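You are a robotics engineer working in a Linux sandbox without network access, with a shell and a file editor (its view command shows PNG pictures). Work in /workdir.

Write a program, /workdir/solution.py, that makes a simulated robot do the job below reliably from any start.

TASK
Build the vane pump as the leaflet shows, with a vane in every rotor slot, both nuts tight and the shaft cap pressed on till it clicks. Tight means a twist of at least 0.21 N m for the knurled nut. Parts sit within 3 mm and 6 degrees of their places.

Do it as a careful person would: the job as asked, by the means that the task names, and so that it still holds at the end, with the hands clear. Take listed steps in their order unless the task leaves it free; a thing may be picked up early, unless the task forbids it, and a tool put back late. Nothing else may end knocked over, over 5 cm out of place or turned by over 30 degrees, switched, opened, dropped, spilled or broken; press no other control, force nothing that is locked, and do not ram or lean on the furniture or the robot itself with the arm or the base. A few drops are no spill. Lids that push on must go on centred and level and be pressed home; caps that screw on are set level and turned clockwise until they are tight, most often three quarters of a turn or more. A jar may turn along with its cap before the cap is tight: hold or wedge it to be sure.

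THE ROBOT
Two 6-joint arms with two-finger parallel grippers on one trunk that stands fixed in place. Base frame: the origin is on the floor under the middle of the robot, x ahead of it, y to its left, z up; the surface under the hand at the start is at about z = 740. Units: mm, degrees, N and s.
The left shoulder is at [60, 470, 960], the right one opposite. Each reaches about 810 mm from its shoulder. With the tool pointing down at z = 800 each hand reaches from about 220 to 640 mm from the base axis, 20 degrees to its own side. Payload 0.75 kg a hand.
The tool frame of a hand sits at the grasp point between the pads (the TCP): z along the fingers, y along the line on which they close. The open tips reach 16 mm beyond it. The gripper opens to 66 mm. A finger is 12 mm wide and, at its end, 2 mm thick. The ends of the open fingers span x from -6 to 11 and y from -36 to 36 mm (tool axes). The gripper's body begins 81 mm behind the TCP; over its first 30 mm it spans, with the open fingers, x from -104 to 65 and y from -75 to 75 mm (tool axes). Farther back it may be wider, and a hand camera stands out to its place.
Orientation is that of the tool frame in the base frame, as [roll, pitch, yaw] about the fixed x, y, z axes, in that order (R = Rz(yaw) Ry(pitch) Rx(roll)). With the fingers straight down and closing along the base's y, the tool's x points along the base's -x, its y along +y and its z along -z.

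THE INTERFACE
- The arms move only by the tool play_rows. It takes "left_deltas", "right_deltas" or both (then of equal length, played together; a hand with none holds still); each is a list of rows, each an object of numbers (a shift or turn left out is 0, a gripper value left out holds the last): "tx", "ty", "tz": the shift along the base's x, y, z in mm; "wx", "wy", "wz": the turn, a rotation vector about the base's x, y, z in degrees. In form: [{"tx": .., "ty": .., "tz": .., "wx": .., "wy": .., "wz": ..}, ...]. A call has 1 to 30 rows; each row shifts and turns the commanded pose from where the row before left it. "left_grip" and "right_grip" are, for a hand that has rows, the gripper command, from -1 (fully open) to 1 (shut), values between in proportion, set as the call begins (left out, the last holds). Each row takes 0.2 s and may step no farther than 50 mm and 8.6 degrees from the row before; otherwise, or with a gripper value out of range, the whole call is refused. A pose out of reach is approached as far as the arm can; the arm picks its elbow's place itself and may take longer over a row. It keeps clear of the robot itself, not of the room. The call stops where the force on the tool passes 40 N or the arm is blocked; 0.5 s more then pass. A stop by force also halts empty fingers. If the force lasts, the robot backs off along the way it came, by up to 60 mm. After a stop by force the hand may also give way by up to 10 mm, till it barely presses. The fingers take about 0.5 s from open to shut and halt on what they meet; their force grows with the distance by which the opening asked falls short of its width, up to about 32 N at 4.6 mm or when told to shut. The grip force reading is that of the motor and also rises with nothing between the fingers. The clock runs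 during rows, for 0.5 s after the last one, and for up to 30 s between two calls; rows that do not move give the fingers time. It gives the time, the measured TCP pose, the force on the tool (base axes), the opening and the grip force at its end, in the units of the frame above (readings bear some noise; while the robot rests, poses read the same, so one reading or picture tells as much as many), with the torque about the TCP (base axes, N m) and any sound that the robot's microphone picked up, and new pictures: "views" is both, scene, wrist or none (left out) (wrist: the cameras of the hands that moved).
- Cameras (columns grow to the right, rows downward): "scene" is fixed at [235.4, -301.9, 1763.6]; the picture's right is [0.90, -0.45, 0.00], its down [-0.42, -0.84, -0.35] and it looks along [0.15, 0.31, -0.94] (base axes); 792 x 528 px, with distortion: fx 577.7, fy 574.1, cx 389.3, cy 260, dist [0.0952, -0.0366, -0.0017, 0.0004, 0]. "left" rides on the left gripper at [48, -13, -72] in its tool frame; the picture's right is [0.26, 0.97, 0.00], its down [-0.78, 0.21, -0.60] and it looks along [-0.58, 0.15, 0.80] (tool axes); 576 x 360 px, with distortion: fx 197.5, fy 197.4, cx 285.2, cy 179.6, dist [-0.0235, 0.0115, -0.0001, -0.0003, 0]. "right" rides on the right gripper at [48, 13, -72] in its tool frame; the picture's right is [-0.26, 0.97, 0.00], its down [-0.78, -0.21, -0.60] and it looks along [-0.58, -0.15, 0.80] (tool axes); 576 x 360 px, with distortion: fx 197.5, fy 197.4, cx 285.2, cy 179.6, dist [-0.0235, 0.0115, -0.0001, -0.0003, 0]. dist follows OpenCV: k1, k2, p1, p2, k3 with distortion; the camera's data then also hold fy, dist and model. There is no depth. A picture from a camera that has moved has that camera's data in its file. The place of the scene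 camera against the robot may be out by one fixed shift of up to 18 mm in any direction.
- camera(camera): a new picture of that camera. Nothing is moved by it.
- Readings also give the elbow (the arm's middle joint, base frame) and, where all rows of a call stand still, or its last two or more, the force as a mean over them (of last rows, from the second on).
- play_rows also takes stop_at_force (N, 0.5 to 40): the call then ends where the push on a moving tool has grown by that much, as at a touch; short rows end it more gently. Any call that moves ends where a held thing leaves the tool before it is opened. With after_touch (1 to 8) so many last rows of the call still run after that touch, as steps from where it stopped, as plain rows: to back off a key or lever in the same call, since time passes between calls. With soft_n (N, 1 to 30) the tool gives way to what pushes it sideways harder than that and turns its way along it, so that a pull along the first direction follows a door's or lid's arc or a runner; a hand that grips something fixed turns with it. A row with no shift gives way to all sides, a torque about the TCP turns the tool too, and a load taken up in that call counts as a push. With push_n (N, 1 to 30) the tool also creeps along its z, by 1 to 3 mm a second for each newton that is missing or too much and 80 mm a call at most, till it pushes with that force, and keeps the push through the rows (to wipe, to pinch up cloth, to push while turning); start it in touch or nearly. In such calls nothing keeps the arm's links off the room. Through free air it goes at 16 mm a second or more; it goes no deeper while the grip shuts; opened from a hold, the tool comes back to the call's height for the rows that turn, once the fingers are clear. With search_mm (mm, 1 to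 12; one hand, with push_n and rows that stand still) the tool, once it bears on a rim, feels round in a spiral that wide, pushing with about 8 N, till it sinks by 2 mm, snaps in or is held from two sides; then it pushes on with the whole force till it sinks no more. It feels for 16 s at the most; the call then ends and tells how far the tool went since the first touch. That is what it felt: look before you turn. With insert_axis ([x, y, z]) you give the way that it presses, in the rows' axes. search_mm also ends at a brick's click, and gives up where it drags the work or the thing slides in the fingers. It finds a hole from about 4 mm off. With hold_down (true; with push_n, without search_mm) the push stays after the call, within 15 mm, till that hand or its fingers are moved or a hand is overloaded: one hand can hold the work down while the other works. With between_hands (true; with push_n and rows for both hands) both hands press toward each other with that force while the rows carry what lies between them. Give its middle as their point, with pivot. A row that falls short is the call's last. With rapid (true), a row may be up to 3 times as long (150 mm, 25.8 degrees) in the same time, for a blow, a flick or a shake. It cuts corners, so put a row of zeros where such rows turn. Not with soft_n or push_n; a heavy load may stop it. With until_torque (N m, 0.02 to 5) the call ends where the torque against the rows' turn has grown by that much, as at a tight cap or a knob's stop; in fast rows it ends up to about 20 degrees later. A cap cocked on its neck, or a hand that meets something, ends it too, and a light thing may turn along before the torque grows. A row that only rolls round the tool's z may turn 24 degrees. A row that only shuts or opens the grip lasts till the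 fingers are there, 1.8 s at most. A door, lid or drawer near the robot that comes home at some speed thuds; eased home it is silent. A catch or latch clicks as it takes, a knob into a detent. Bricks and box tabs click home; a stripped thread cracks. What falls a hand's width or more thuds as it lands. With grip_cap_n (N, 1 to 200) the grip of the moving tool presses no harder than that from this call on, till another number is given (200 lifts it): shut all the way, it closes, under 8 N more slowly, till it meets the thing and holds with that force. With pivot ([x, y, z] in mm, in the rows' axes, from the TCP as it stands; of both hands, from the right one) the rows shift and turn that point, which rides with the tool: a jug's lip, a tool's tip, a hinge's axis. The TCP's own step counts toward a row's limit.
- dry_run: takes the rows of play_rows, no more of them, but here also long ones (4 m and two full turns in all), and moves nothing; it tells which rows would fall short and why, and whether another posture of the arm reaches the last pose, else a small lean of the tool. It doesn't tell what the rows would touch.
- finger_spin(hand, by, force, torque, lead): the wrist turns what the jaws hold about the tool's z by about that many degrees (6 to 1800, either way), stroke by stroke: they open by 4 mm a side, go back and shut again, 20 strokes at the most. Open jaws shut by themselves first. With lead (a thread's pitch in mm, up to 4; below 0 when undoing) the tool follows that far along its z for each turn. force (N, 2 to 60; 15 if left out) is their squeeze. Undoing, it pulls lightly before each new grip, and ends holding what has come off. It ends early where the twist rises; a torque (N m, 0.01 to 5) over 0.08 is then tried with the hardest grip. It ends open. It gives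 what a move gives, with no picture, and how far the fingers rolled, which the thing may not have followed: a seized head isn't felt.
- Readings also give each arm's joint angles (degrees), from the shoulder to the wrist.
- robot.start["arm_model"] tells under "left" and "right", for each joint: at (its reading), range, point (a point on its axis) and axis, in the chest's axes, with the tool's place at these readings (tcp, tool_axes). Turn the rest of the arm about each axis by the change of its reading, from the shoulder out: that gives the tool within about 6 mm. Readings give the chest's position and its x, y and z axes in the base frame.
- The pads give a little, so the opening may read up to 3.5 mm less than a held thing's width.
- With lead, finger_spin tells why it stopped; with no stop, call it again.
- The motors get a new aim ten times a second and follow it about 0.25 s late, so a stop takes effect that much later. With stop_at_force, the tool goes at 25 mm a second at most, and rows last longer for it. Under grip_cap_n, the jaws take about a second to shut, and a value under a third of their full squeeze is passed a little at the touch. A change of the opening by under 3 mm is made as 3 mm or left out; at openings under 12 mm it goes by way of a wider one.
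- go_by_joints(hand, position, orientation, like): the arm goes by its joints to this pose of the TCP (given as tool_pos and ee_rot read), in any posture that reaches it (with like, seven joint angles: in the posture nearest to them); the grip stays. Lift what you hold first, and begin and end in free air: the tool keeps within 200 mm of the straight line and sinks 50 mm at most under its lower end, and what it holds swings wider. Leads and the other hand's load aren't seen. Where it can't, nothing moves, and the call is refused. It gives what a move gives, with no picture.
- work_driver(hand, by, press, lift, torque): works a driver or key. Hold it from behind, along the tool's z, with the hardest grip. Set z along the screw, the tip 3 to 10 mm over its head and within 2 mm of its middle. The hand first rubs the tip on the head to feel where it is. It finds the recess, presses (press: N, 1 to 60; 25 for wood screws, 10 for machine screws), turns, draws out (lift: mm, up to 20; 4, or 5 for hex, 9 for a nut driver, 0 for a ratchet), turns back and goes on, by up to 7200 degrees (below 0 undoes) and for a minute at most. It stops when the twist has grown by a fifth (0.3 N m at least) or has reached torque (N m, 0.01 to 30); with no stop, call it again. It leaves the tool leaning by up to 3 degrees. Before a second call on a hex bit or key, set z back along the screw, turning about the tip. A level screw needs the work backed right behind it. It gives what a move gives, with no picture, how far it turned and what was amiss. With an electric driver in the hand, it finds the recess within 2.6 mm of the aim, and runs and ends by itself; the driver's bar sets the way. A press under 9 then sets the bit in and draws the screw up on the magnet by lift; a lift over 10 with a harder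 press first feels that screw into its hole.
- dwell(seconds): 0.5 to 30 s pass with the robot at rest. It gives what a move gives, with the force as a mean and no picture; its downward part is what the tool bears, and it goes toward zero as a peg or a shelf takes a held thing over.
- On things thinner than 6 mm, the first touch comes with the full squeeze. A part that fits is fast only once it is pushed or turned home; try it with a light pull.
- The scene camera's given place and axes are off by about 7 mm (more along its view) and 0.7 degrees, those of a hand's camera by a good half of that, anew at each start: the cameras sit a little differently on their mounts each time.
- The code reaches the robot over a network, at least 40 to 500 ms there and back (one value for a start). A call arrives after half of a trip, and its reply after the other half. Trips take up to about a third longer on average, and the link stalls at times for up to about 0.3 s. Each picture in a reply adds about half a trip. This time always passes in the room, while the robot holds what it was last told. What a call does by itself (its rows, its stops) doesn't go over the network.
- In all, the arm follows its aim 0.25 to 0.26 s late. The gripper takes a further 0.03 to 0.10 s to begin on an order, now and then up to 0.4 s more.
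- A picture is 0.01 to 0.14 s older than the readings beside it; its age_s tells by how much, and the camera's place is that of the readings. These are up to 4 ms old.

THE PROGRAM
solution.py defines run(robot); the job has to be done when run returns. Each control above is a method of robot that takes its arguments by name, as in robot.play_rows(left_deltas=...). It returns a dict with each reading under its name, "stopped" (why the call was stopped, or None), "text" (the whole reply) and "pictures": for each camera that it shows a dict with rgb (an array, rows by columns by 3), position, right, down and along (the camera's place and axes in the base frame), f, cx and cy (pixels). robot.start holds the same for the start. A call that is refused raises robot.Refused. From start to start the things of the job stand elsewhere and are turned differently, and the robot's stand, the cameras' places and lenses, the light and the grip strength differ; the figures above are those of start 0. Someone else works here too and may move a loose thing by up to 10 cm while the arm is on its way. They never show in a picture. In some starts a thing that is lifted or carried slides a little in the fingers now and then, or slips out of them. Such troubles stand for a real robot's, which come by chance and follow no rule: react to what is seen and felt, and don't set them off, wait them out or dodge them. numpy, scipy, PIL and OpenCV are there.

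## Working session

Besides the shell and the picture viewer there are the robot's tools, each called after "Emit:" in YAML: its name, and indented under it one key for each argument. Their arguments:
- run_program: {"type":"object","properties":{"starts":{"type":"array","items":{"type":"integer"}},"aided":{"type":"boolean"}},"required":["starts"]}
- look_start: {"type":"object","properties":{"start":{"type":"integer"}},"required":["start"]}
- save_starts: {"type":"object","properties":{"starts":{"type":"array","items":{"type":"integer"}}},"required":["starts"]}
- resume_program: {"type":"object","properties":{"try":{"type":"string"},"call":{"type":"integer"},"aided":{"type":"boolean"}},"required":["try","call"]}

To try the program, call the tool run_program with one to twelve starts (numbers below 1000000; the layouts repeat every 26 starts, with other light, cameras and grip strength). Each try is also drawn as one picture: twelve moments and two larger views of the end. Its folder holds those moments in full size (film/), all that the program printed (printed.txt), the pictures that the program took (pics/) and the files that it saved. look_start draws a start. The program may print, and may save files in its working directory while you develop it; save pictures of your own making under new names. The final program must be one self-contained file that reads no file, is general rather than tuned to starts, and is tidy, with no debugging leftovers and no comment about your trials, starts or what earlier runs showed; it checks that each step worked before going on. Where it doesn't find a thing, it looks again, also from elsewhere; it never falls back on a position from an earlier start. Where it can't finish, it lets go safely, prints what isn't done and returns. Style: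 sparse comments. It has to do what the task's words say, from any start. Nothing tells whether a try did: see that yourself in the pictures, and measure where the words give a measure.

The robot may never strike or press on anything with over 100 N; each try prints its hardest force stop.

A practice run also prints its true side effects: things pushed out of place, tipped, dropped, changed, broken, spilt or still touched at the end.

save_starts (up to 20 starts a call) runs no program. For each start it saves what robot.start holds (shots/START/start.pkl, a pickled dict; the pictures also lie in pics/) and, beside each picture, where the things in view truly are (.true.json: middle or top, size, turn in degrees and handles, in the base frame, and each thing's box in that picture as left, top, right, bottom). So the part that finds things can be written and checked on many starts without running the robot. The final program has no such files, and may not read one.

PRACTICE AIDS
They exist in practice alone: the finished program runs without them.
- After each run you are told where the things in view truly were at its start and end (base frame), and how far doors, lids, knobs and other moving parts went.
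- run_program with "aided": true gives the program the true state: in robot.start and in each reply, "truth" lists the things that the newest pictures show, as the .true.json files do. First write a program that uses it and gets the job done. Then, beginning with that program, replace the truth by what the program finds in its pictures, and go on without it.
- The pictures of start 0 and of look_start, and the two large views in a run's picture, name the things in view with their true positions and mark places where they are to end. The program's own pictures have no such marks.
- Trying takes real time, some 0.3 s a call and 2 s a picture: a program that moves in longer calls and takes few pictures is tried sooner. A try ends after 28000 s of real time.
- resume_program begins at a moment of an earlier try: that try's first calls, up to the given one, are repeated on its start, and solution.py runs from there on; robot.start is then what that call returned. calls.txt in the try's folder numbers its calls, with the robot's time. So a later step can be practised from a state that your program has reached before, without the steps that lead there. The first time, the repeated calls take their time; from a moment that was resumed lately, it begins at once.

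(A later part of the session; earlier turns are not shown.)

```bash
cd /workdir; cat src/d_view.py; cat src/i_cell.py
```

```text
# ---------------------------------------------------------------- pictures

class View:
    """One picture: its lens, its stated pose and its fields of edges and colours."""

    def __init__(self, picture, tones=(0, 255)):
        self.rgb = np.asarray(picture['rgb'])
        self.size = np.array(self.rgb.shape[1::-1])
        u, _, vt = np.linalg.svd(np.array([picture['right'], picture['down'], picture['along']], float).T)
        self.pose = frame(picture['position'], u @ vt)
        self.K = np.array([[picture['f'], 0, picture['cx']],
                           [0, picture.get('fy', picture['f']), picture['cy']], [0, 0, 1]], float)
        self.dist = np.array(picture.get('dist', np.zeros(5)), float)
        self.limit = (self.rays([(0, 0), self.size])[:, :2] ** 2).sum(1).max() * 1.1
        soft = cv2.GaussianBlur(np.sqrt(np.clip(self.rgb, *tones).astype(np.float32) + 10) * 16, (0, 0), 0.75)
        gx, gy = (cv2.Scharr(soft, -1, *d, scale=1 / 32) for d in ((1, 0), (0, 1)))
        self.energy = np.dstack([(gx * gx - gy * gy).sum(2), (2 * gx * gy).sum(2)])
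        strength = np.hypot(self.energy[..., 0], self.energy[..., 1])
        self.faint = max(2.6 * np.sqrt(np.median(strength[::3, ::3])), 3.0)
        self.field = self.energy / (strength + (1.5 * self.faint) ** 2)[..., None]
        self.colours = {}

    def likeness(self, colour):
        if colour not in self.colours:
            r, g, b = cv2.split(np.log(cv2.GaussianBlur(self.rgb.astype(np.float32), (0, 0), 0.7) + 4))
            off = sum(((c - m) / s) ** 2 for c, m, s in zip((r - g, b - g, g), *COLOURS[colour]))
            self.colours[colour] = 1 / (1 + (off / 4) ** 3)
        return self.colours[colour]

    def sample(self, image, C):
        uv = np.clip(self.pixels(C) + 0.5, 0, self.size - 1).astype(int)
        return image[uv[..., 1], uv[..., 0]]

    def ground_edges(self, C):
        """The field of edge directions in the axes of a grid of points C."""
        uv = self.pixels(C)
        e = self.sample(cv2.GaussianBlur(self.field, (0, 0), 1.0), C) * self.shows(C)[..., None]
        half = np.arctan2(e[..., 1], e[..., 0]) / 2
        nx, ny = ((np.gradient(uv, axis=k) * np.stack([np.cos(half), np.sin(half)], -1)).sum(-1) for k in (1, 0))
        out = np.dstack([nx * nx - ny * ny, 2 * nx * ny]) * (norm(e, axis=-1) / (nx * nx + ny * ny + 1e-9))[..., None]
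        return cv2.GaussianBlur(out.astype(np.float32), (0, 0), 0.7)

    def pixels(self, C):
        z = np.maximum(C[..., 2], 1e-3)
        x, y = C[..., 0] / z, C[..., 1] / z
        r = np.minimum(x * x + y * y, self.limit)
        k1, k2, p1, p2, k3 = self.dist
        g = 1 + r * (k1 + r * (k2 + r * k3))
        return np.stack([self.K[0, 0] * (x * g + 2 * p1 * x * y + p2 * (r + 2 * x * x)) + self.K[0, 2],
                         self.K[1, 1] * (y * g + p1 * (r + 2 * y * y) + 2 * p2 * x * y) + self.K[1, 2]], -1)

    def rays(self, uv):
        n = cv2.undistortPoints(np.array(uv, float).reshape(-1, 1, 2), self.K, self.dist)[:, 0]
        return np.c_[n, np.ones(len(n))]

    def shows(self, C):
        uv = self.pixels(C)
        return (C[..., 2] > 15) & (uv > 3).all(-1) & (uv < self.size - 4).all(-1)

    def normals(self, C, D):
        """Pixels of edge samples, the edges' normals there and the pixel length each stands for."""
        uv, ahead = self.pixels(np.stack([C, C + 0.05 * D]))
        t = (ahead - uv) * 20
        length = norm(t, axis=-1) + 1e-9
        return uv, t[..., ::-1] * (1, -1) / length[..., None], length * SPACING

    def edges_near(self, uv, n, spread):
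        """Offset along n of the likeliest edge near each pixel, and the trust in it."""
        reach = int(2.2 * spread + 2)
        d = np.arange(-reach, reach + 0.1, 0.5)
        at = (uv[:, None] + d[None, :, None] * n[:, None]).astype(np.float32)
        e = cv2.remap(self.energy, at[..., 0], at[..., 1], cv2.INTER_CUBIC)
        g = np.sqrt(np.maximum(e[..., 0] * (n[:, :1] ** 2 - n[:, 1:] ** 2) + e[..., 1] * 2 * n[:, :1] * n[:, 1:], 0))
        a, b, c = g[:, :-2], g[:, 1:-1], g[:, 2:]
        peak = (b >= a) & (b > c)
        offset = d[1:-1] + peak * 0.25 * (a - c) / np.minimum(a - 2 * b + c, -1e-6)
        trust = peak * b * b / (b * b + self.faint ** 2) * np.exp(-0.5 * (offset / spread) ** 2)
        pick = np.arange(len(uv)), (trust * (b + 3 * self.faint) ** 0.3).argmax(1)
        return offset[pick], trust[pick]


class Sight:
    """Edge samples P, D of a thing that should show in a view; M below is its pose in the camera."""

    def __init__(self, view, P, D, weight):
        self.view, self.P, self.D, self.weight = view, P, D, weight
        self.size = weight.sum()

    @classmethod
    def of(cls, view, shape, M, screens=(), most=300):
        """screens are solids, in the camera's frame, that may hide the shape."""
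        eye = inv(M)[:3, 3]
        P, D = shape.outline(eye)
        keep = view.shows(xf(M, P)) & ~hidden(shape.solids, eye, P)
        P, D = P[keep], D[keep]
        length = view.normals(xf(M, P), D @ M[:3, :3].T)[2]
        step = max(2.0, length.sum() / most)
        keep = np.diff(np.floor(np.cumsum(length) / step), prepend=0) > 0
        keep[keep] = ~hidden(screens, np.zeros(3), xf(M, P[keep]))
        return cls(view, P[keep], D[keep], np.clip(length[keep], step, max(step, 6.0)) / 4)

    def project(self, M):
        return self.view.normals(xf(M, self.P), self.D @ M[:3, :3].T)[:2]

    def score(self, M, spread=1.0):
        """Share of the edges that the picture bears out."""
        if len(self.P) < 4:
            return 0.0
        return np.average(self.view.edges_near(*self.project(M), spread)[1], weights=self.weight)

    def slopes(self, M, n):
        """How far each sample moves along n for a small shift and turn of the thing in its own axes."""
        C = xf(M, self.P)
        a = n * self.view.K[[0, 1], [0, 1]] / C[:, 2:]
        a = np.c_[a, -(a * C[:, :2]).sum(1) / C[:, 2]] @ M[:3, :3]
        return np.c_[a, np.cross(self.P, a) * DEG]

    def blur(self, M, cov):
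        """How many pixels the edges may be off, given the pose's covariance."""
        J = self.slopes(M, self.project(M)[1])
        return np.sqrt(np.percentile(((J @ cov) * J).sum(1), 80).clip(0))

    def terms(self, M, spread):
        uv, n = self.project(M)
        offset, trust = self.view.edges_near(uv, n, spread)
        J = self.slopes(M, n)
        w = trust * self.weight / (0.6 + 0.5 * spread ** 2)
        return J.T @ (J * w[:, None]), J.T @ (w * offset)

    def settle(self, M, prior, cov, spreads):
        """Pose near M that fits the edges best, drawn toward prior by its covariance."""
        for spread in spreads:
            H, g = self.terms(M, spread)
            M = M @ nudge(np.linalg.solve(np.eye(6) + cov @ H, cov @ g - local_delta(prior, M)))
        return M

    def shifts(self, M, reach, count=3):
        """Poses like M, shifted in the picture by up to reach, that lie best on its edges: (score, pose)."""
        uv, n = self.project(M)
        field = cv2.copyMakeBorder(self.view.field, reach, reach, reach, reach, cv2.BORDER_CONSTANT)
        windows = np.lib.stride_tricks.sliding_window_view(field, (2 * reach + 1,) * 2, axis=(0, 1))
        u, v = np.clip(uv.round(), 0, self.view.size - 1).astype(int).T
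        direction = np.c_[n[:, 0] ** 2 - n[:, 1] ** 2, 2 * n[:, 0] * n[:, 1]] * (self.weight / self.size)[:, None]
        total = cv2.GaussianBlur(np.tensordot(direction.astype(np.float32), windows[v, u], 2), (0, 0), 0.9)
        v, u = np.nonzero(total >= cv2.dilate(total, np.ones((5, 5))))
        found, middle = [], uv.mean(0)
        for i in np.argsort(-total[v, u])[:count]:
            a, b = (r / norm(r) for r in self.view.rays([middle, middle + (u[i] - reach, v[i] - reach)]))
            found.append((total[v[i], u[i]], frame(R=turn(np.cross(a, b) / DEG)) @ M))
        return found

    def search(self, prior, cov, tries=4):
        """The pose within the prior's covariance that the picture bears out best, and its score."""
        blur, starts = self.blur(prior, cov), [prior]
        information = np.linalg.inv(cov + np.eye(6) * 1e-3)

        def surprise(M):
            d = local_delta(prior, M)
            return d @ information @ d

        if blur > 1.6:
            J = self.slopes(prior, self.project(prior)[1])
            n = self.project(prior)[1]
            J -= n @ np.linalg.lstsq(n, J, rcond=1e-3)[0]
            root = np.linalg.cholesky(cov + np.eye(6) * 1e-6)
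            _, warp, modes = np.linalg.svd(J @ root / np.sqrt(len(J)), full_matrices=False)
            steps = [np.linspace(-2.2, 2.2, 2 * min(int(w / 1.3), most) + 1) if w > 1.3 else [0]
                     for w, most in zip(warp, (3, 1))]
            found = []
            for a in itertools.product(*steps):
                for value, M in self.shifts(prior @ nudge(root @ modes[:2].T @ a), int(min(3 * blur + 2, 45))):
                    found.append((value - 0.004 * np.dot(a, a), M))
            starts += [M for _, M in sorted(found, key=lambda f: -f[0])[:tries]]
        wide = min(max(blur, 1.3), 3.0)
        poses = [self.settle(M, prior, cov, (wide, wide, 0.5 * wide + 0.6, 1.3, 1.1)) for M in starts]
        scores = [self.score(M) - surprise(M) * min(0.006, 0.25 / self.size) for M in poses]
        return poses[int(np.argmax(scores))], max(scores)


# ---------------------------------------------------------------- the robot in its room

TABLE_AREA, LEAFLET_AREA = (225, 790, -600, 640), (560, 900, -350, 350)
LEANS = {**dict.fromkeys(PLATES, (9, 9)), **dict.fromkeys((NUT, CAP, ROTOR), (2, 3))}
FIRM = (0.3, 0.15)
LEVELS = (0, 10, 15, 18, 26)
IN_PLACE = (0.2, 0.2, 0.05, 0.3, 0.3, 0.5)


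class Cell:
    def __init__(self, robot):
        self.robot, self.world = robot, World()
        self.arms = {name: Arm(self, name) for name in SIDES}
        self.clicked = False
        self.take(robot.start)
        self.base, self.tray, self.board, self.leaflet, self.ring, self.cover, self.cap, *self.nuts = (
            Thing(self.world, kind) for kind in (BASE, TRAY, BOARD, LEAFLET, RING, COVER, CAP, NUT, NUT))
        *self.pins, self.shaft, self.rotor = (Thing(self.world, kind) for kind, _ in TRAY_PLACES[:4])
        self.vanes = [Thing(self.world, VANE) for _ in range(6)]
        self.bronze, self.steel = (Thing(self.world, kind) for kind, _ in BOARD_PLACES)
        self.views, self.shunned = {}, collections.Counter()

    def take(self, reply):
        for arm in self.arms.values():
            arm.take(reply)
        heard = ' '.join(line for line in reply.get('text', '').split('\n') if line.startswith('heard'))
        self.clicked |= 'snap' in heard or 'click' in heard
        return reply

    def other(self, arm):
        return self.arms['left' if arm.name == 'right' else 'right']

    def room(self, *without):
        held = [arm.load for arm in self.arms.values()]
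        return things_body([t for t in self.world.known() if t not in without and t not in held])

    def snap(self, *arms):
        reply = self.take(self.robot.play_rows(views='wrist', **{arm.name + '_deltas': [{}] for arm in arms}))
        return {arm: reply['pictures'].get(arm.name) or self.robot.camera(camera=arm.name)['pictures'][arm.name]
                for arm in arms}

    def look(self, arms, *focus, jolt=1.0):
        """Takes pictures with the hands' cameras and fits the things in focus, the loads and what lies near."""
        for t in self.world.things:
            t.score = t.size = 0.0
        loads = [arm.load for arm in self.arms.values() if arm.load]
        for load in loads:
            load.doubt(pinch_doubt(load.M, 0.2 * jolt, 0.6 * jolt))
        for arm, picture in self.snap(*arms).items():
            self.views[arm] = View(picture)
        for arm in arms:
            self.fit_view(arm, [t.root() for t in focus], loads)

    def fit_view(self, arm, focus, loads):
        view, camera = self.views[arm], arm.hand.camera
        rays = {t: camera.pose()[:3, 3] - t.middle() for t in self.world.known()
                if t.root() is t and t is not self.leaflet and t not in focus + loads}
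        near = [t for t, ray in rays.items() if norm(ray) < min(180 + t.kind.radius, 2.2 * ray[2])]
        for lead in sorted(dict.fromkeys(focus + loads), key=lambda t: t.parent is not arm.hand):
            group, before = self.world.group(lead) if lead not in loads else [lead], self.world.P.copy()
            if self.world.observe(view, camera, group, 0.5 if lead in loads else 0.42) is False:
                # A load that its own camera has just seen cannot have shifted in the fingers: the hand is off.
                if lead in loads and lead.size < 25:
                    lead.doubt(pinch_doubt(lead.M, 3, 7))
                else:
                    (lead.parent if lead in loads else arm.hand).loosen()
                if not self.world.observe(view, camera, group, 0.45 if lead in loads else 0.55):
                    self.world.P[:] = before
        for lead in near:
            self.world.observe(view, camera, self.world.group(lead), 0.62)

    def go(self, arm, goal):
        """Takes a hand to goal by a clear way, if there is one."""
        other = arm_body(self.other(arm))
        free = hand_body(max(arm.hand.opening, arm.asked), arm.load).clearance(goal[None], other)[0] > 2
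        if free and arm.burden(arm.hand.joints()) > HEAVY + 10 and (corners := tuck(arm, self.room() + other)):
            arm.follow(joint_path(corners))
        corners = find_way(arm, goal, self.room() + other) if free else None
        if corners is None:
            return False
        arm.follow(joint_path(corners))
        if norm(delta(arm.pose(), goal)[:3]) > 30:
            raise Trouble(f'the {arm.name} hand was held up on its way')
        return True

    def go_home(self, arm):
        return self.go(arm, home_pose(arm.name))

    def travel(self, arm, goal):
        """Takes a hand to goal, sending the other one home if it is in the way."""
        if not self.go(arm, goal) and not (self.go_home(self.other(arm)) and self.go(arm, goal)):
            raise Trouble(f'the {arm.name} hand finds no clear way')

    def make_room(self, arm, poses):
        other = self.other(arm)
        if hand_body(OPEN, arm.load).clearance(np.array(poses), arm_body(other)).min() < 2:
            self.go_home(other)

    def calibrate(self, arm):
        done = 0
        for opening in (OPEN, 22, 44, 56, 32):
            arm.grip(opening, 4)
            done += self.world.calibrate(self.snap(arm)[arm], arm.hand)
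            if done == 2:
                break
        arm.grip(OPEN)
        if not done:
            raise Trouble(f'the {arm.name} camera does not show its fingers')

    def ground(self, point):
        """The height of what lies uppermost at a point of the table."""
        column = np.r_[point[:2], 0] + np.outer(TABLE + np.arange(125), UP)
        inside = np.min([s.distance(column) for s in self.room().solids], 0) < 0.1
        return column[inside, 2].max(initial=TABLE)

    def seek(self, view, camera, thing, area=TABLE_AREA, least=0.5, levels=(0,)):
        """Looks for a thing that stands at one of the levels above the table, and enters it."""
        kind, lean = thing.kind, LEANS.get(thing.kind, FIRM)
        thing.known = False
        twins = [t.middle() for t in self.world.known() if t.kind is kind]

        def likely(pose):
            middle = xf(pose, kind.middle)
            if any(norm((middle - twin)[:2]) < kind.high[0] + 6 for twin in twins):
                return False
            return len(levels) == 1 or abs(self.ground(middle) - xf(pose, kind.shape.skin)[:, 2].min()) < 4

        levels = [BODY_TOP - TABLE] if kind is BASE else [7] if kind in PLATES else levels
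        found = self.world.find(view, camera, kind, [flat(z=TABLE + z) for z in levels], area, lean, likely)
        if not found or found[0] < least:
            return False
        if kind in (BASE, BOARD, TRAY) and yaw_of(found[1]) > 0:
            found = (found[0], found[1] @ flat(yaw=180), found[2] @ flat(yaw=180))
        self.world.enter(view, camera, thing, found, lean)
        for part, M in TRAY_PLACES:
            if part is kind and self.tray.known and norm((self.tray.pose() @ M - thing.pose())[:2, 3]) < 8:
                thing.put(self.tray, M @ flat(yaw=yaw_of(inv(self.tray.pose()) @ thing.pose()) * (kind is ROTOR)), IN_PLACE)
        contents = {TRAY: zip(self.pins + [self.shaft, self.rotor] + self.vanes, TRAY_PLACES),
                    BOARD: zip((self.bronze, self.steel), BOARD_PLACES)}
        for part, (_, M) in contents.get(kind, ()):
            if not part.seen:
                part.put(thing, M, IN_PLACE)
        return True

    def inspect(self, arm, target, distance):
        """Brings a hand's camera to look down on target; False if it has no such view."""
        views = viewpoints(arm.name, target, (distance, distance + 40), (50, 65, 80), (14,))
        q = inverse(arm.name, views)
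        cost = strain(q) + np.nan_to_num(np.abs(q - arm.hand.joints())).max(1) / 100 + 0.6 * views[:, 2, 2]
        order = np.argsort(cost)[:min((cost < np.inf).sum(), 30)]
        if len(order):
            cost[order] += 2 * crowding(hand_body(OPEN, arm.load).clearance(views[order], self.room()), 20, FAR)
        if not len(order) or cost[order].min() == np.inf:
            return False
        self.travel(arm, views[order[cost[order].argmin()]])
        return True

    def nearest(self, point):
        return self.arms['left' if point[1] > 0 else 'right']

    def look_at(self, point, distance, *focus):
        """Looks down on a point with the nearer hand that can, and returns that hand."""
        distance += 0 if self.base.known and self.tray.known else 70
        for arm in self.nearest(point), self.other(self.nearest(point)):
            if not arm.load and self.inspect(arm, point, distance):
                self.look([arm], *focus)
                return arm
        return None

    def seek_near(self, arm, thing, point, reach, least):
        area = (max(point[0] - reach, TABLE_AREA[0]), point[0] + reach, point[1] - reach, point[1] + reach)
        return self.seek(self.views[arm], arm.hand.camera, thing, area, least, LEVELS)

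    def borne_out(self, thing):
        """Looks at a thing from near, and forgets it if it is neither there nor close by."""
        point = thing.middle()
        thing.doubt(lying_doubt(thing.pose(), 3, 0, 0, 0))
        arm = self.look_at(point, 150, thing)
        thing.known = bool(arm) and (thing.score > 0.48 or self.seek_near(arm, thing, point, 70, 0.58))
        return thing.known

    def overviews(self):
        """Pictures from the scene camera, with the arms parked so that each shows what the ones before hid."""
        eye, points = self.world.scene.pose()[:3, 3], np.array(grid(range(260, 700, 30), range(-500, 530, 30), [TABLE]))
        for _ in range(3):
            if len(points):
                for name, arm in self.arms.items():
                    self.go(arm, min(parks(name), key=lambda pose: shadow(name, pose, eye, points).sum()))
                points = points[np.any([shadow(name, arm.pose(), eye, points) for name, arm in self.arms.items()], 0)]
                yield View(self.robot.camera(camera='scene')['pictures']['scene'])

    def seek_about(self, thing, point, distance):
        arm = self.look_at(point, distance)
        return bool(arm) and self.seek_near(arm, thing, point, 150, 0.45) and self.borne_out(thing)

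    def locate(self, thing):
        """Finds a thing anew: round about where it was, then from the scene camera, then all over the table."""
        holder, last = thing.parent, [xf(thing.pose(), thing.kind.middle)] if thing.seen else []
        if thing.known and holder in (self.tray, self.board):
            self.look_at(last[0], 220, holder)
            if holder.score < 0.4:
                self.locate(holder)
                self.look_at(thing.middle(), 180, thing)
            if thing.score > 0.48:
                return
        thing.known = False
        if any(self.seek_about(thing, point * (1, 1, 0) + UP * (TABLE + 20), d) for point in last for d in (200, 270)):
            return
        for view in self.overviews():
            if self.seek(view, self.world.scene, thing, least=0.4, levels=LEVELS) and self.borne_out(thing):
                return
        places = np.array(grid((350, 560), range(-450, 500, 225), [TABLE + 10]))
        for point in sorted(places, key=lambda p: norm(p - last[0]) if last else 0):
            if self.seek_about(thing, point, 210):
                return
        raise Lost(f'the {thing.kind.name} is nowhere to be seen')

    def survey(self):
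        self.world.scene.put(None, View(self.robot.start['pictures']['scene']).pose, (12, 12, 13, 0.6, 0.6, 0.6))
        for name, arm in self.arms.items():
            arm.jump(home_pose(name))
            self.calibrate(arm)
        things = (self.leaflet, self.tray, self.base, self.board, self.cover, self.ring, self.cap, *self.nuts)
        for view in self.overviews():
            for thing in things:
                if not thing.known:
                    area = LEAFLET_AREA if thing is self.leaflet else TABLE_AREA
                    self.seek(view, self.world.scene, thing, area, 0.55 if thing.kind in LEANS else 0.4)
            if all(thing.known for thing in things):
                break
        for thing in (self.board, self.base, self.tray):
            if thing.known:
                self.look_at(thing.middle(), 230, thing)
            if not thing.known or thing.score < 0.4:
                self.locate(thing)
```

```bash
cd /workdir; cat src/j_hands.py
```

```text
# ---------------------------------------------------------------- picking and fitting

Plan = collections.namedtuple('Plan', 'cost arm hold grip seat', defaults=(np.inf, None, None, None, None))
EASY = 1.3
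HOVER = 28.0


@dataclasses.dataclass(eq=False)
class Seat:
    """Where a thing belongs, on a parent or on the table.

    entries are the heights above it at which the thing meets something; it is let go at the height end.
    It comes down from the side that drift points to. ways are its choices of price, lean and end."""
    parent: Thing
    M: np.ndarray
    entries: tuple = (0,)
    end: float = 0.0
    drift: tuple = (0, 0, 0)
    lean: tuple = (0, 0, 0)
    ways: tuple = ()

    def pose(self, height=0.0):
        shift = UP * height + np.multiply(self.drift, max(height - self.entries[0] - 4, 0))
        return (self.parent.pose() if self.parent else np.eye(4)) @ moved(self.M, np.r_[shift, self.lean])

    def turned(self, M):
        return dataclasses.replace(self, M=self.M @ M)

    def choices(self):
        return [(price, dataclasses.replace(self, lean=lean, end=end)) for price, lean, end in self.ways] or [(0, self)]

    def offset(self, thing):
        M = inv(self.parent.pose()) @ thing.pose() if self.parent else thing.pose()
        return local_delta(self.M, moved(M, -np.r_[0, 0, 0, self.lean]))


def approach_way(pose):
    """The direction nearest to straight up that keeps a thing midway between the fingers."""
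    way = UP - pose[:3, 1] * pose[2, 1]
    return way / norm(way)


def pairing(pick, place, hold):
    """Cost of each grip at the pick, with the best like side for it at the place."""
    barred = np.where((TILTS < hold.tilts[0]) | (TILTS > hold.tilts[1]), np.inf, 0)
    return pick + place.min(-3, keepdims=True) + np.maximum(10 - TILTS, 0) / 60 + barred + hold.price


class Fitter(Cell):
    def pick_costs(self, arm, thing, pose, hold, more=Body()):
        """Costs by skew, like side, azimuth and tilt; more is something else that is in the way."""
        grips, room = grip_poses(thing.kind, hold), self.room(thing) + more
        return np.array([price + pose_costs(arm.name, pose @ skew @ grips, 45 * UP, thing.kind.weight, room,
                                            hold.wide, hold.width)
                         for price, skew in skews(thing.kind, hold)])

    def place_costs(self, arm, kind, seat, hold, room):
        """Costs by the seat's choice, like side, azimuth and tilt."""
        return np.array([price + pose_costs(arm.name, way.pose(way.end) @ grip_poses(kind, hold),
                                            (way.pose(way.entries[0] + HOVER) - way.pose(way.end))[:3, 3], kind.weight,
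                                            room, hold.width - 1, hold.loose) for price, way in seat.choices()])

    def places(self, thing, seat):
        """The costs of putting a thing on a seat, by arm and hold."""
        room = self.room(thing)
        return {(arm, hold): self.place_costs(arm, thing.kind, seat, hold, room) + self.shunned[thing, arm, hold]
                for arm in self.arms.values() for hold in thing.kind.holds if not (hold.spare and seat.parent)}

    def plan(self, thing, seat, places=None, pose=None, former=Plan()):
        """How a thing is best taken from pose to its seat, which is turned to suit the grip."""
        kind, best = thing.kind, Plan()
        for (arm, hold), place in (places or self.places(thing, seat)).items():
            if place.min() + hold.price >= best.cost + 0.3:
                continue
            cost = pairing(self.pick_costs(arm, thing, thing.pose() if pose is None else pose, hold), place.min(0), hold)
            grips = grip_poses(kind, hold)
            askew = np.array([skew @ grips for _, skew in skews(kind, hold)])
            if former.arm is arm:
                cost -= 0.3 * (np.abs(askew - former.grip).max((-2, -1)) < 1e-6)
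            i = np.unravel_index(cost.argmin(), cost.shape)
            if cost[i] < best.cost:
                way, side = np.unravel_index(place[..., i[2], i[3]].argmin(), place.shape[:2])
                turned = seat.choices()[way][1].turned(grips[side, i[2], i[3]] @ inv(grips[i[1:]]))
                best = Plan(cost[i], arm, hold, askew[i], turned)
        return best

    def free_spots(self, thing, period):
        """Poses for a thing on free parts of the table, and how cramped each is."""
        points = np.array(grid(range(280, 601, 40), range(-400, 401, 40), [TABLE]), float)
        gaps = np.min([s.distance(points + UP * 8) for s in self.room(thing).solids], 0) - thing.kind.high[0]
        yaws = range(0, period or 1, 20)
        return (np.array([flat(*p, yaw) for p in points[gaps > 22] for yaw in yaws]),
                np.repeat(crowding(gaps[gaps > 22], 22, 110), len(yaws)))

    def layover(self, thing, seat, places):
        """The cost of changing the grip at a free spot of the table, and that spot."""
        kind = thing.kind
        spots, cramped = self.free_spots(thing, kind.period)
        legs = np.full((2, len(spots)), np.inf)
        for arm, hold in itertools.product(self.arms.values(), kind.holds):
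            there = pose_costs(arm.name, spots[:, None, None, None] @ grip_poses(kind, hold), 45 * UP, kind.weight)
            pick = self.pick_costs(arm, thing, thing.pose(), hold).min(0)
            legs[0] = np.minimum(legs[0], pairing(pick, there, hold).min((1, 2, 3)))
            if (arm, hold) in places:
                legs[1] = np.minimum(legs[1], pairing(there, places[arm, hold].min(0), hold).min((1, 2, 3)))
        hoped, best = legs.sum(0), (np.inf, None)
        for i in np.argsort(hoped + 0.7 * cramped + norm(spots[:, :3, 3] - thing.middle(), axis=1) / 2000)[:90:3]:
            if hoped[i] < best[0] - 0.25:
                spot = Seat(None, spots[i])
                cost = self.plan(thing, spot).cost + self.plan(thing, seat, places, spots[i]).cost
                best = min(best, (cost, spot), key=lambda b: b[0])
        return best

    def over(self, thing, grip, height):
        pose = thing.pose() @ grip
        return shifted(pose, approach_way(pose) * height)

    def confirm(self, arm, thing):
        self.look([arm], thing)
        if thing.score < 0.38:
            thing.doubt(lying_doubt(thing.pose(), 1.5, 0, 0, 2 * bool(thing.kind.period)))
            arm.hand.loosen()
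            thing.size = 0.0
            if not self.world.observe(self.views[arm], arm.hand.camera, [thing], 0.48):
                raise Trouble(f'the {thing.kind.name} is not where it was')

    def reach_round(self, arm, thing, grip, clear):
        """Lowers the open fingers round a thing, starting over whenever one of them lands on it."""
        for _ in range(3):
            self.confirm(arm, thing)
            arm.line(self.over(thing, grip, clear - 3), 3)
            arm.trim(self.over(thing, grip, clear - 3), across=1.2, height=3)
            arm.line(self.over(thing, grip, 1.5), 5, free=False)
            self.look([arm], thing)
            arm.trim(self.over(thing, grip, 0.5), across=1.3, tries=2, free=False)
            if (arm.pose() - self.over(thing, grip, 0))[2, 3] < 3.5:
                return True
            arm.line(self.over(thing, grip, clear + 3), 4, free=False)
            thing.doubt(lying_doubt(thing.pose(), 1.5, 0, 0, 1.5 * bool(thing.kind.period)))
        return False

    def pick(self, thing, seat, places=None):
        """Picks a thing up for its seat: the arm, and the seat turned to suit the grip."""
        kind, plan, root, places = thing.kind, Plan(), thing.root(), places or self.places(thing, seat)
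        for _ in range(4):
            former, plan = plan, self.plan(thing, seat, places, former=plan)
            _, arm, hold, grip, turned = plan
            if not arm:
                raise Trouble(f'no hand can take the {kind.name} to its place')
            clear = kind.height - hold.height + 6
            back = self.over(thing, grip, clear + 10) @ flat(8, 0, -35)
            if former.arm is arm and norm(delta(arm.pose(), back)) < 25:
                break
            self.travel(arm, back)
            if root is not self.base:
                root.doubt(lying_doubt(root.pose(), 3, *LEANS.get(root.kind, (0, 0)), 1.5 * bool(root.kind.period)) / 2)
            self.confirm(arm, thing)
        self.make_room(arm, [self.over(thing, grip, h) for h in (0, 40)])
        arm.line(self.over(thing, grip, clear), 10, wait=1, **arm.fingers(hold.wide))
        arrived = self.reach_round(arm, thing, grip, clear)
        if arrived:
            arm.grip(0, 4)
        if not arrived or not arm.spans(hold.width):
            arm.grip(hold.wide)
            self.shunned[thing, arm, hold] += 0.4
            raise Trouble(f'the fingers missed the {kind.name}')
        arm.take_up(thing, hold)
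        self.look([arm])
        arm.line(raised(arm.pose(), 40), 8)
        self.see_load([arm])
        return arm, turned

    def see_load(self, eyes, *focus, jolt=1.0):
        """Looks, and checks that the first of the hands still has its load."""
        arm = eyes[0]
        if not arm.spans(arm.hold.width):
            raise Trouble(f'the {arm.load.kind.name} has slipped from the fingers')
        self.look(eyes, *focus, jolt=jolt)

    def lay_handy(self, thing, seat, places, anyway=False):
        """Moves a thing to a free spot of the table if one grip will not take it to its seat."""
        if not thing.known or (self.plan(thing, seat, places).cost > EASY and thing.root() is thing
                               and not self.borne_out(thing)):
            self.locate(thing)
        cost = np.inf if anyway else self.plan(thing, seat, places).cost
        if cost > EASY and thing.kind not in (PIN, SHAFT):
            detour, spot = self.layover(thing, seat, places)
            log('direct %.1f detour %.1f' % (cost, detour))
            if detour + (1.0 if thing.kind is VANE else 0.6) < cost:
                self.set_down(*self.pick(thing, spot))

    def fetch(self, thing, seat):
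        places = self.places(thing, seat)
        self.lay_handy(thing, seat, places)
        return self.pick(thing, seat, places)

    def watch(self, worker, target, poses):
        """Brings the other hand's camera to where it sees target from another side than the worker's does."""
        arm = self.other(worker)
        views = np.r_[arm.pose()[None], viewpoints(arm.name, target, (135, 175, 230), (12, 25, 40, 55))]
        eyes = views[:, :3, 3] + views[:, :3, :3] @ CAMERA[arm.name][:3, 3]
        rays = (eyes - target) / norm(eyes - target, axis=1)[:, None]
        own = xf(poses[0], CAMERA[worker.name][:3, 3]) - target
        q = inverse(arm.name, views)
        cost = (strain(q) + 1.5 * (rays[:, :2] @ own[:2] / norm(own[:2])) ** 2 + norm(eyes - target, axis=1) / 150
                + 0.8 * (rays[:, 2] - 0.45) ** 2 + np.nan_to_num(np.abs(q - arm.hand.joints())).max(1) / 500)
        C = xf(inv(arm.hand.camera.pose()), target)
        cost[0] += -0.25 if abs(C[0]) < 0.7 * C[2] and -0.6 * C[2] < C[1] < 0.15 * C[2] else np.inf
        busy = sum((arm_body(worker, pose) for pose in poses), self.room())
        screens = hand_body(worker.hand.opening, None, poses[0]).solids + self.room().solids
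        r = min(worker.load.kind.high[0], 20) if worker.load else 10
        marks = target + np.array(grid((-r, r), (-r, r), (3, 15)))
        order = np.argsort(cost)[:min((cost < np.inf).sum(), 150)]
        if len(order):
            cost[order] += 2 * crowding(hand_body(arm.hand.opening).clearance(views[order], busy), 8, 25)
            cost[order] += [2 * hidden(screens, eyes[i], marks).mean() for i in order]
        for i in sorted(order, key=lambda i: cost[i])[:4]:
            if cost[i] < np.inf and (i == 0 or self.go(arm, views[i])):
                return [worker, arm]
        self.make_room(worker, poses)
        return [worker]

    def above(self, arm, seat, height):
        """Tool pose that has the load at a height above its seat."""
        return seat.pose(height) @ inv(arm.load.M)

    def aim_at(self, seat, height, eyes):
        arm = eyes[0]
        for _ in range(3):
            off = seat.offset(arm.load)
            if norm(off[:2]) < 0.7 and norm(off[3:]) < 0.43 * arm.load.kind.slant and abs(off[2] - height) < 2:
                break
            arm.trim(self.above(arm, seat, height), arm.load.M[:3, 3], 0.7, 2, 2)
            self.see_load(eyes, self.base)

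    def line_up(self, arm, seat, later=()):
        """Brings the load to above where it enters, and returns its hand and the one that watches."""
        entry = seat.entries[0]
        self.travel(arm, self.above(arm, seat, entry + HOVER))
        self.see_load([arm], self.base)
        poses = [self.above(arm, seat, h) for h in (entry + 3, seat.end, entry + 40)]
        eyes = self.watch(arm, seat.pose(entry)[:3, 3], poses + list(later))
        self.see_load(eyes, self.base)
        for height, step in ((11, 8), (4, 3)):
            arm.line(self.above(arm, seat, entry + height), step)
            self.see_load(eyes, self.base)
        self.aim_at(seat, entry + 3, eyes)
        return eyes

    def lower(self, seat, eyes):
        """Works the load down to where it is let go, backing off wherever it catches."""
        arm, stalls, tries, slack = eyes[0], 0, 0, 0.0
        thing = arm.load
        off = seat.offset(thing)
        while off[2] > seat.end + 1:
            height = off[2]
            ahead = max([e for e in seat.entries if e < height + 4], default=-np.inf)
            step = 4.5 if height < ahead + 4 else min(max(height - ahead - 2, 4.5), 14)
            arm.sway(*(self.above(arm, seat, h - slack) for h in (height, max(height - step, seat.end - 2))), thing.M[:3, 3],
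                     0.8 + 0.5 * stalls, 0.6 * stalls * bool(thing.kind.period), step / 6.5)
            if seat.parent is self.rotor:
                self.rotor.doubt((0.05, 0.05, 0, 0, 0, 1))
            self.see_load(eyes, self.base, jolt=3)
            off = seat.offset(thing)
            log('   off', S(off))
            stalls, slack = (stalls + 1, min(slack + 2.5, 7.5)) if height - off[2] < 1.2 else (0, slack / 2)
            perched = norm(off[:2]) > 1.2 and any(abs(off[2] - e) < 2 for e in seat.entries)
            if stalls and off[2] < seat.end + 2.8 and not perched and norm(off[3:5]) < thing.kind.slant:
                break
            if stalls > (0 if perched else 2) or norm(off[3:5]) > thing.kind.slant:
                stalls, tries, slack = 0, tries + 1, slack / 3
                if tries > 8:
                    raise Trouble(f'the {thing.kind.name} does not go in')
                arm.line(self.above(arm, seat, off[2] + 5), 3, free=False)
                self.see_load(eyes, self.base, jolt=3)
                self.aim_at(seat, off[2] + 4, eyes)
                off = seat.offset(thing)

    def release(self, arm, opening):
        arm.drop()
        arm.relax()
        arm.grip(opening)

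    def flush(self, vane, eyes):
        """Whether a steep view has a vane's colour in its slot and none round about; None without such a view."""
        points = xf(vane.pose(), grid((-3, 0, 3), [0], [22.4]) + grid((-3, 1, 5), (-5.5, 5.5), [22.4]) + grid((-9, 11.5), [0], [22.4]))
        for arm in eyes:
            view, camera = self.views[arm], arm.hand.camera
            C, ray = xf(inv(camera.pose()), points), camera.pose()[:3, 3] - points[1]
            screens = [s for owner, solids in self.world.screens(camera).items() if owner is not vane for s in solids]
            shown = view.shows(C) & ~hidden(screens, np.zeros(3), C)
            if ray[2] > 0.5 * norm(ray) and norm(ray) < 200 and shown[:3].sum() > 1 and shown[3:].sum() > 4:
                brown = view.sample(view.likeness('brown'), C) > 0.8
                log('   flush', arm.name, shown * 1, brown * 1)
                return brown[:3][shown[:3]].mean() > 0.6 and (brown & shown)[3:].sum() < 2
        return None

    def on_seat(self, thing, seat, eyes):
        if thing.kind is not VANE:
            off = seat.offset(thing)
            return thing.score > 0.35 and abs(off[2]) < 2.8 and norm(off[3:5]) < 2.5
        thing.M = seat.M
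        for arm in [None] + eyes[::-1]:
            if arm and self.inspect(arm, thing.middle() + 11 * UP, 125):
                self.look([arm], self.base)
            if self.flush(thing, [arm] if arm else eyes):
                return True
        return False

    def let_go(self, seat, eyes):
        """Leaves the load on its seat, and checks that it is there."""
        arm = eyes[0]
        thing, hold, seat = arm.load, arm.hold, dataclasses.replace(seat, lean=(0, 0, 0))
        self.release(arm, hold.loose)
        thing.put(seat.parent, seat.M, (0.3, 0.3, 1.5, 0.7, 0.7, 1.5 * bool(thing.kind.period)))
        arm.line(raised(arm.pose(), thing.kind.height - hold.height + 25), 8)
        self.look(eyes, self.base, thing)
        log('   seated', S(seat.offset(thing)), '%.2f' % thing.score, true_of(thing.kind.name, thing.middle()))
        if not self.on_seat(thing, seat, eyes):
            raise Trouble(f'the {thing.kind.name} is not on its seat')
        thing.put(seat.parent, seat.M @ flat(yaw=seat.offset(thing)[5]), (0.2, 0.2, 0.2, 0.2, 0.2, 0.7 * bool(thing.kind.period)))

    def set_down(self, arm, spot):
        thing, hold = arm.load, arm.hold
        self.make_room(arm, [self.above(arm, spot, 0)])
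        self.travel(arm, self.above(arm, spot, 35))
        self.see_load([arm])
        for height in (8, 3, -2, -4):
            arm.line(self.above(arm, spot, height), 4, free=height > 5)
            if height < 0 and spot.offset(thing)[2] > height + 3:
                break
        pose = thing.pose()
        self.release(arm, hold.wide)
        thing.put(None, flat(*pose[:2, 3], TABLE, yaw_of(pose)), (3, 3, *FIRM, FIRM[1], 3 * bool(thing.kind.period)))
        arm.line(raised(arm.pose(), thing.kind.height + 25), 8)
        self.confirm(arm, thing)

    def fit(self, thing, seat):
        arm, seat = self.fetch(thing, seat)
        eyes = self.line_up(arm, seat)
        self.lower(seat, eyes)
        self.let_go(seat, eyes)

    def free_hand(self, arm):
        """Takes a hand out of the work and sets down what it still holds."""
        thing = arm.load
        if thing and not arm.spans(arm.hold.width):
            thing.put(None, thing.pose(), np.zeros(6))
            thing.known = False
            arm.drop()
        if not arm.load and arm.asked < arm.hand.opening:
            self.release(arm, arm.hand.opening + 8)
        foot = min(thing.pose()[2, 3], arm.pose()[2, 3] - 20) if arm.load else arm.pose()[2, 3] - 16
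        rise = min(BODY_TOP + 85 - foot, 85)
        if rise > 0 and norm((arm.pose() - self.base.pose())[:2, 3]) < 70 and arm.straight(raised(arm.pose(), rise)) is not None:
            arm.line(raised(arm.pose(), rise), 5, free=False)
        if arm.load:
            self.shunned[thing, arm, arm.hold] += 0.7
            spots, cramped = self.free_spots(thing, 360)
            cost = cramped + pose_costs(arm.name, spots @ inv(thing.M), 45 * UP, arm.weight, self.room(),
                                        arm.hold.width, arm.hold.wide)
            self.set_down(arm, Seat(None, spots[cost.argmin()]))

    def recover(self, thing):
        """Frees the hands after trouble with a thing, and finds out where it is."""
        for arm in self.arms.values():
            self.free_hand(arm)
        if not thing.known or thing.root() is not self.base or not self.borne_out(thing):
            self.locate(thing)
```

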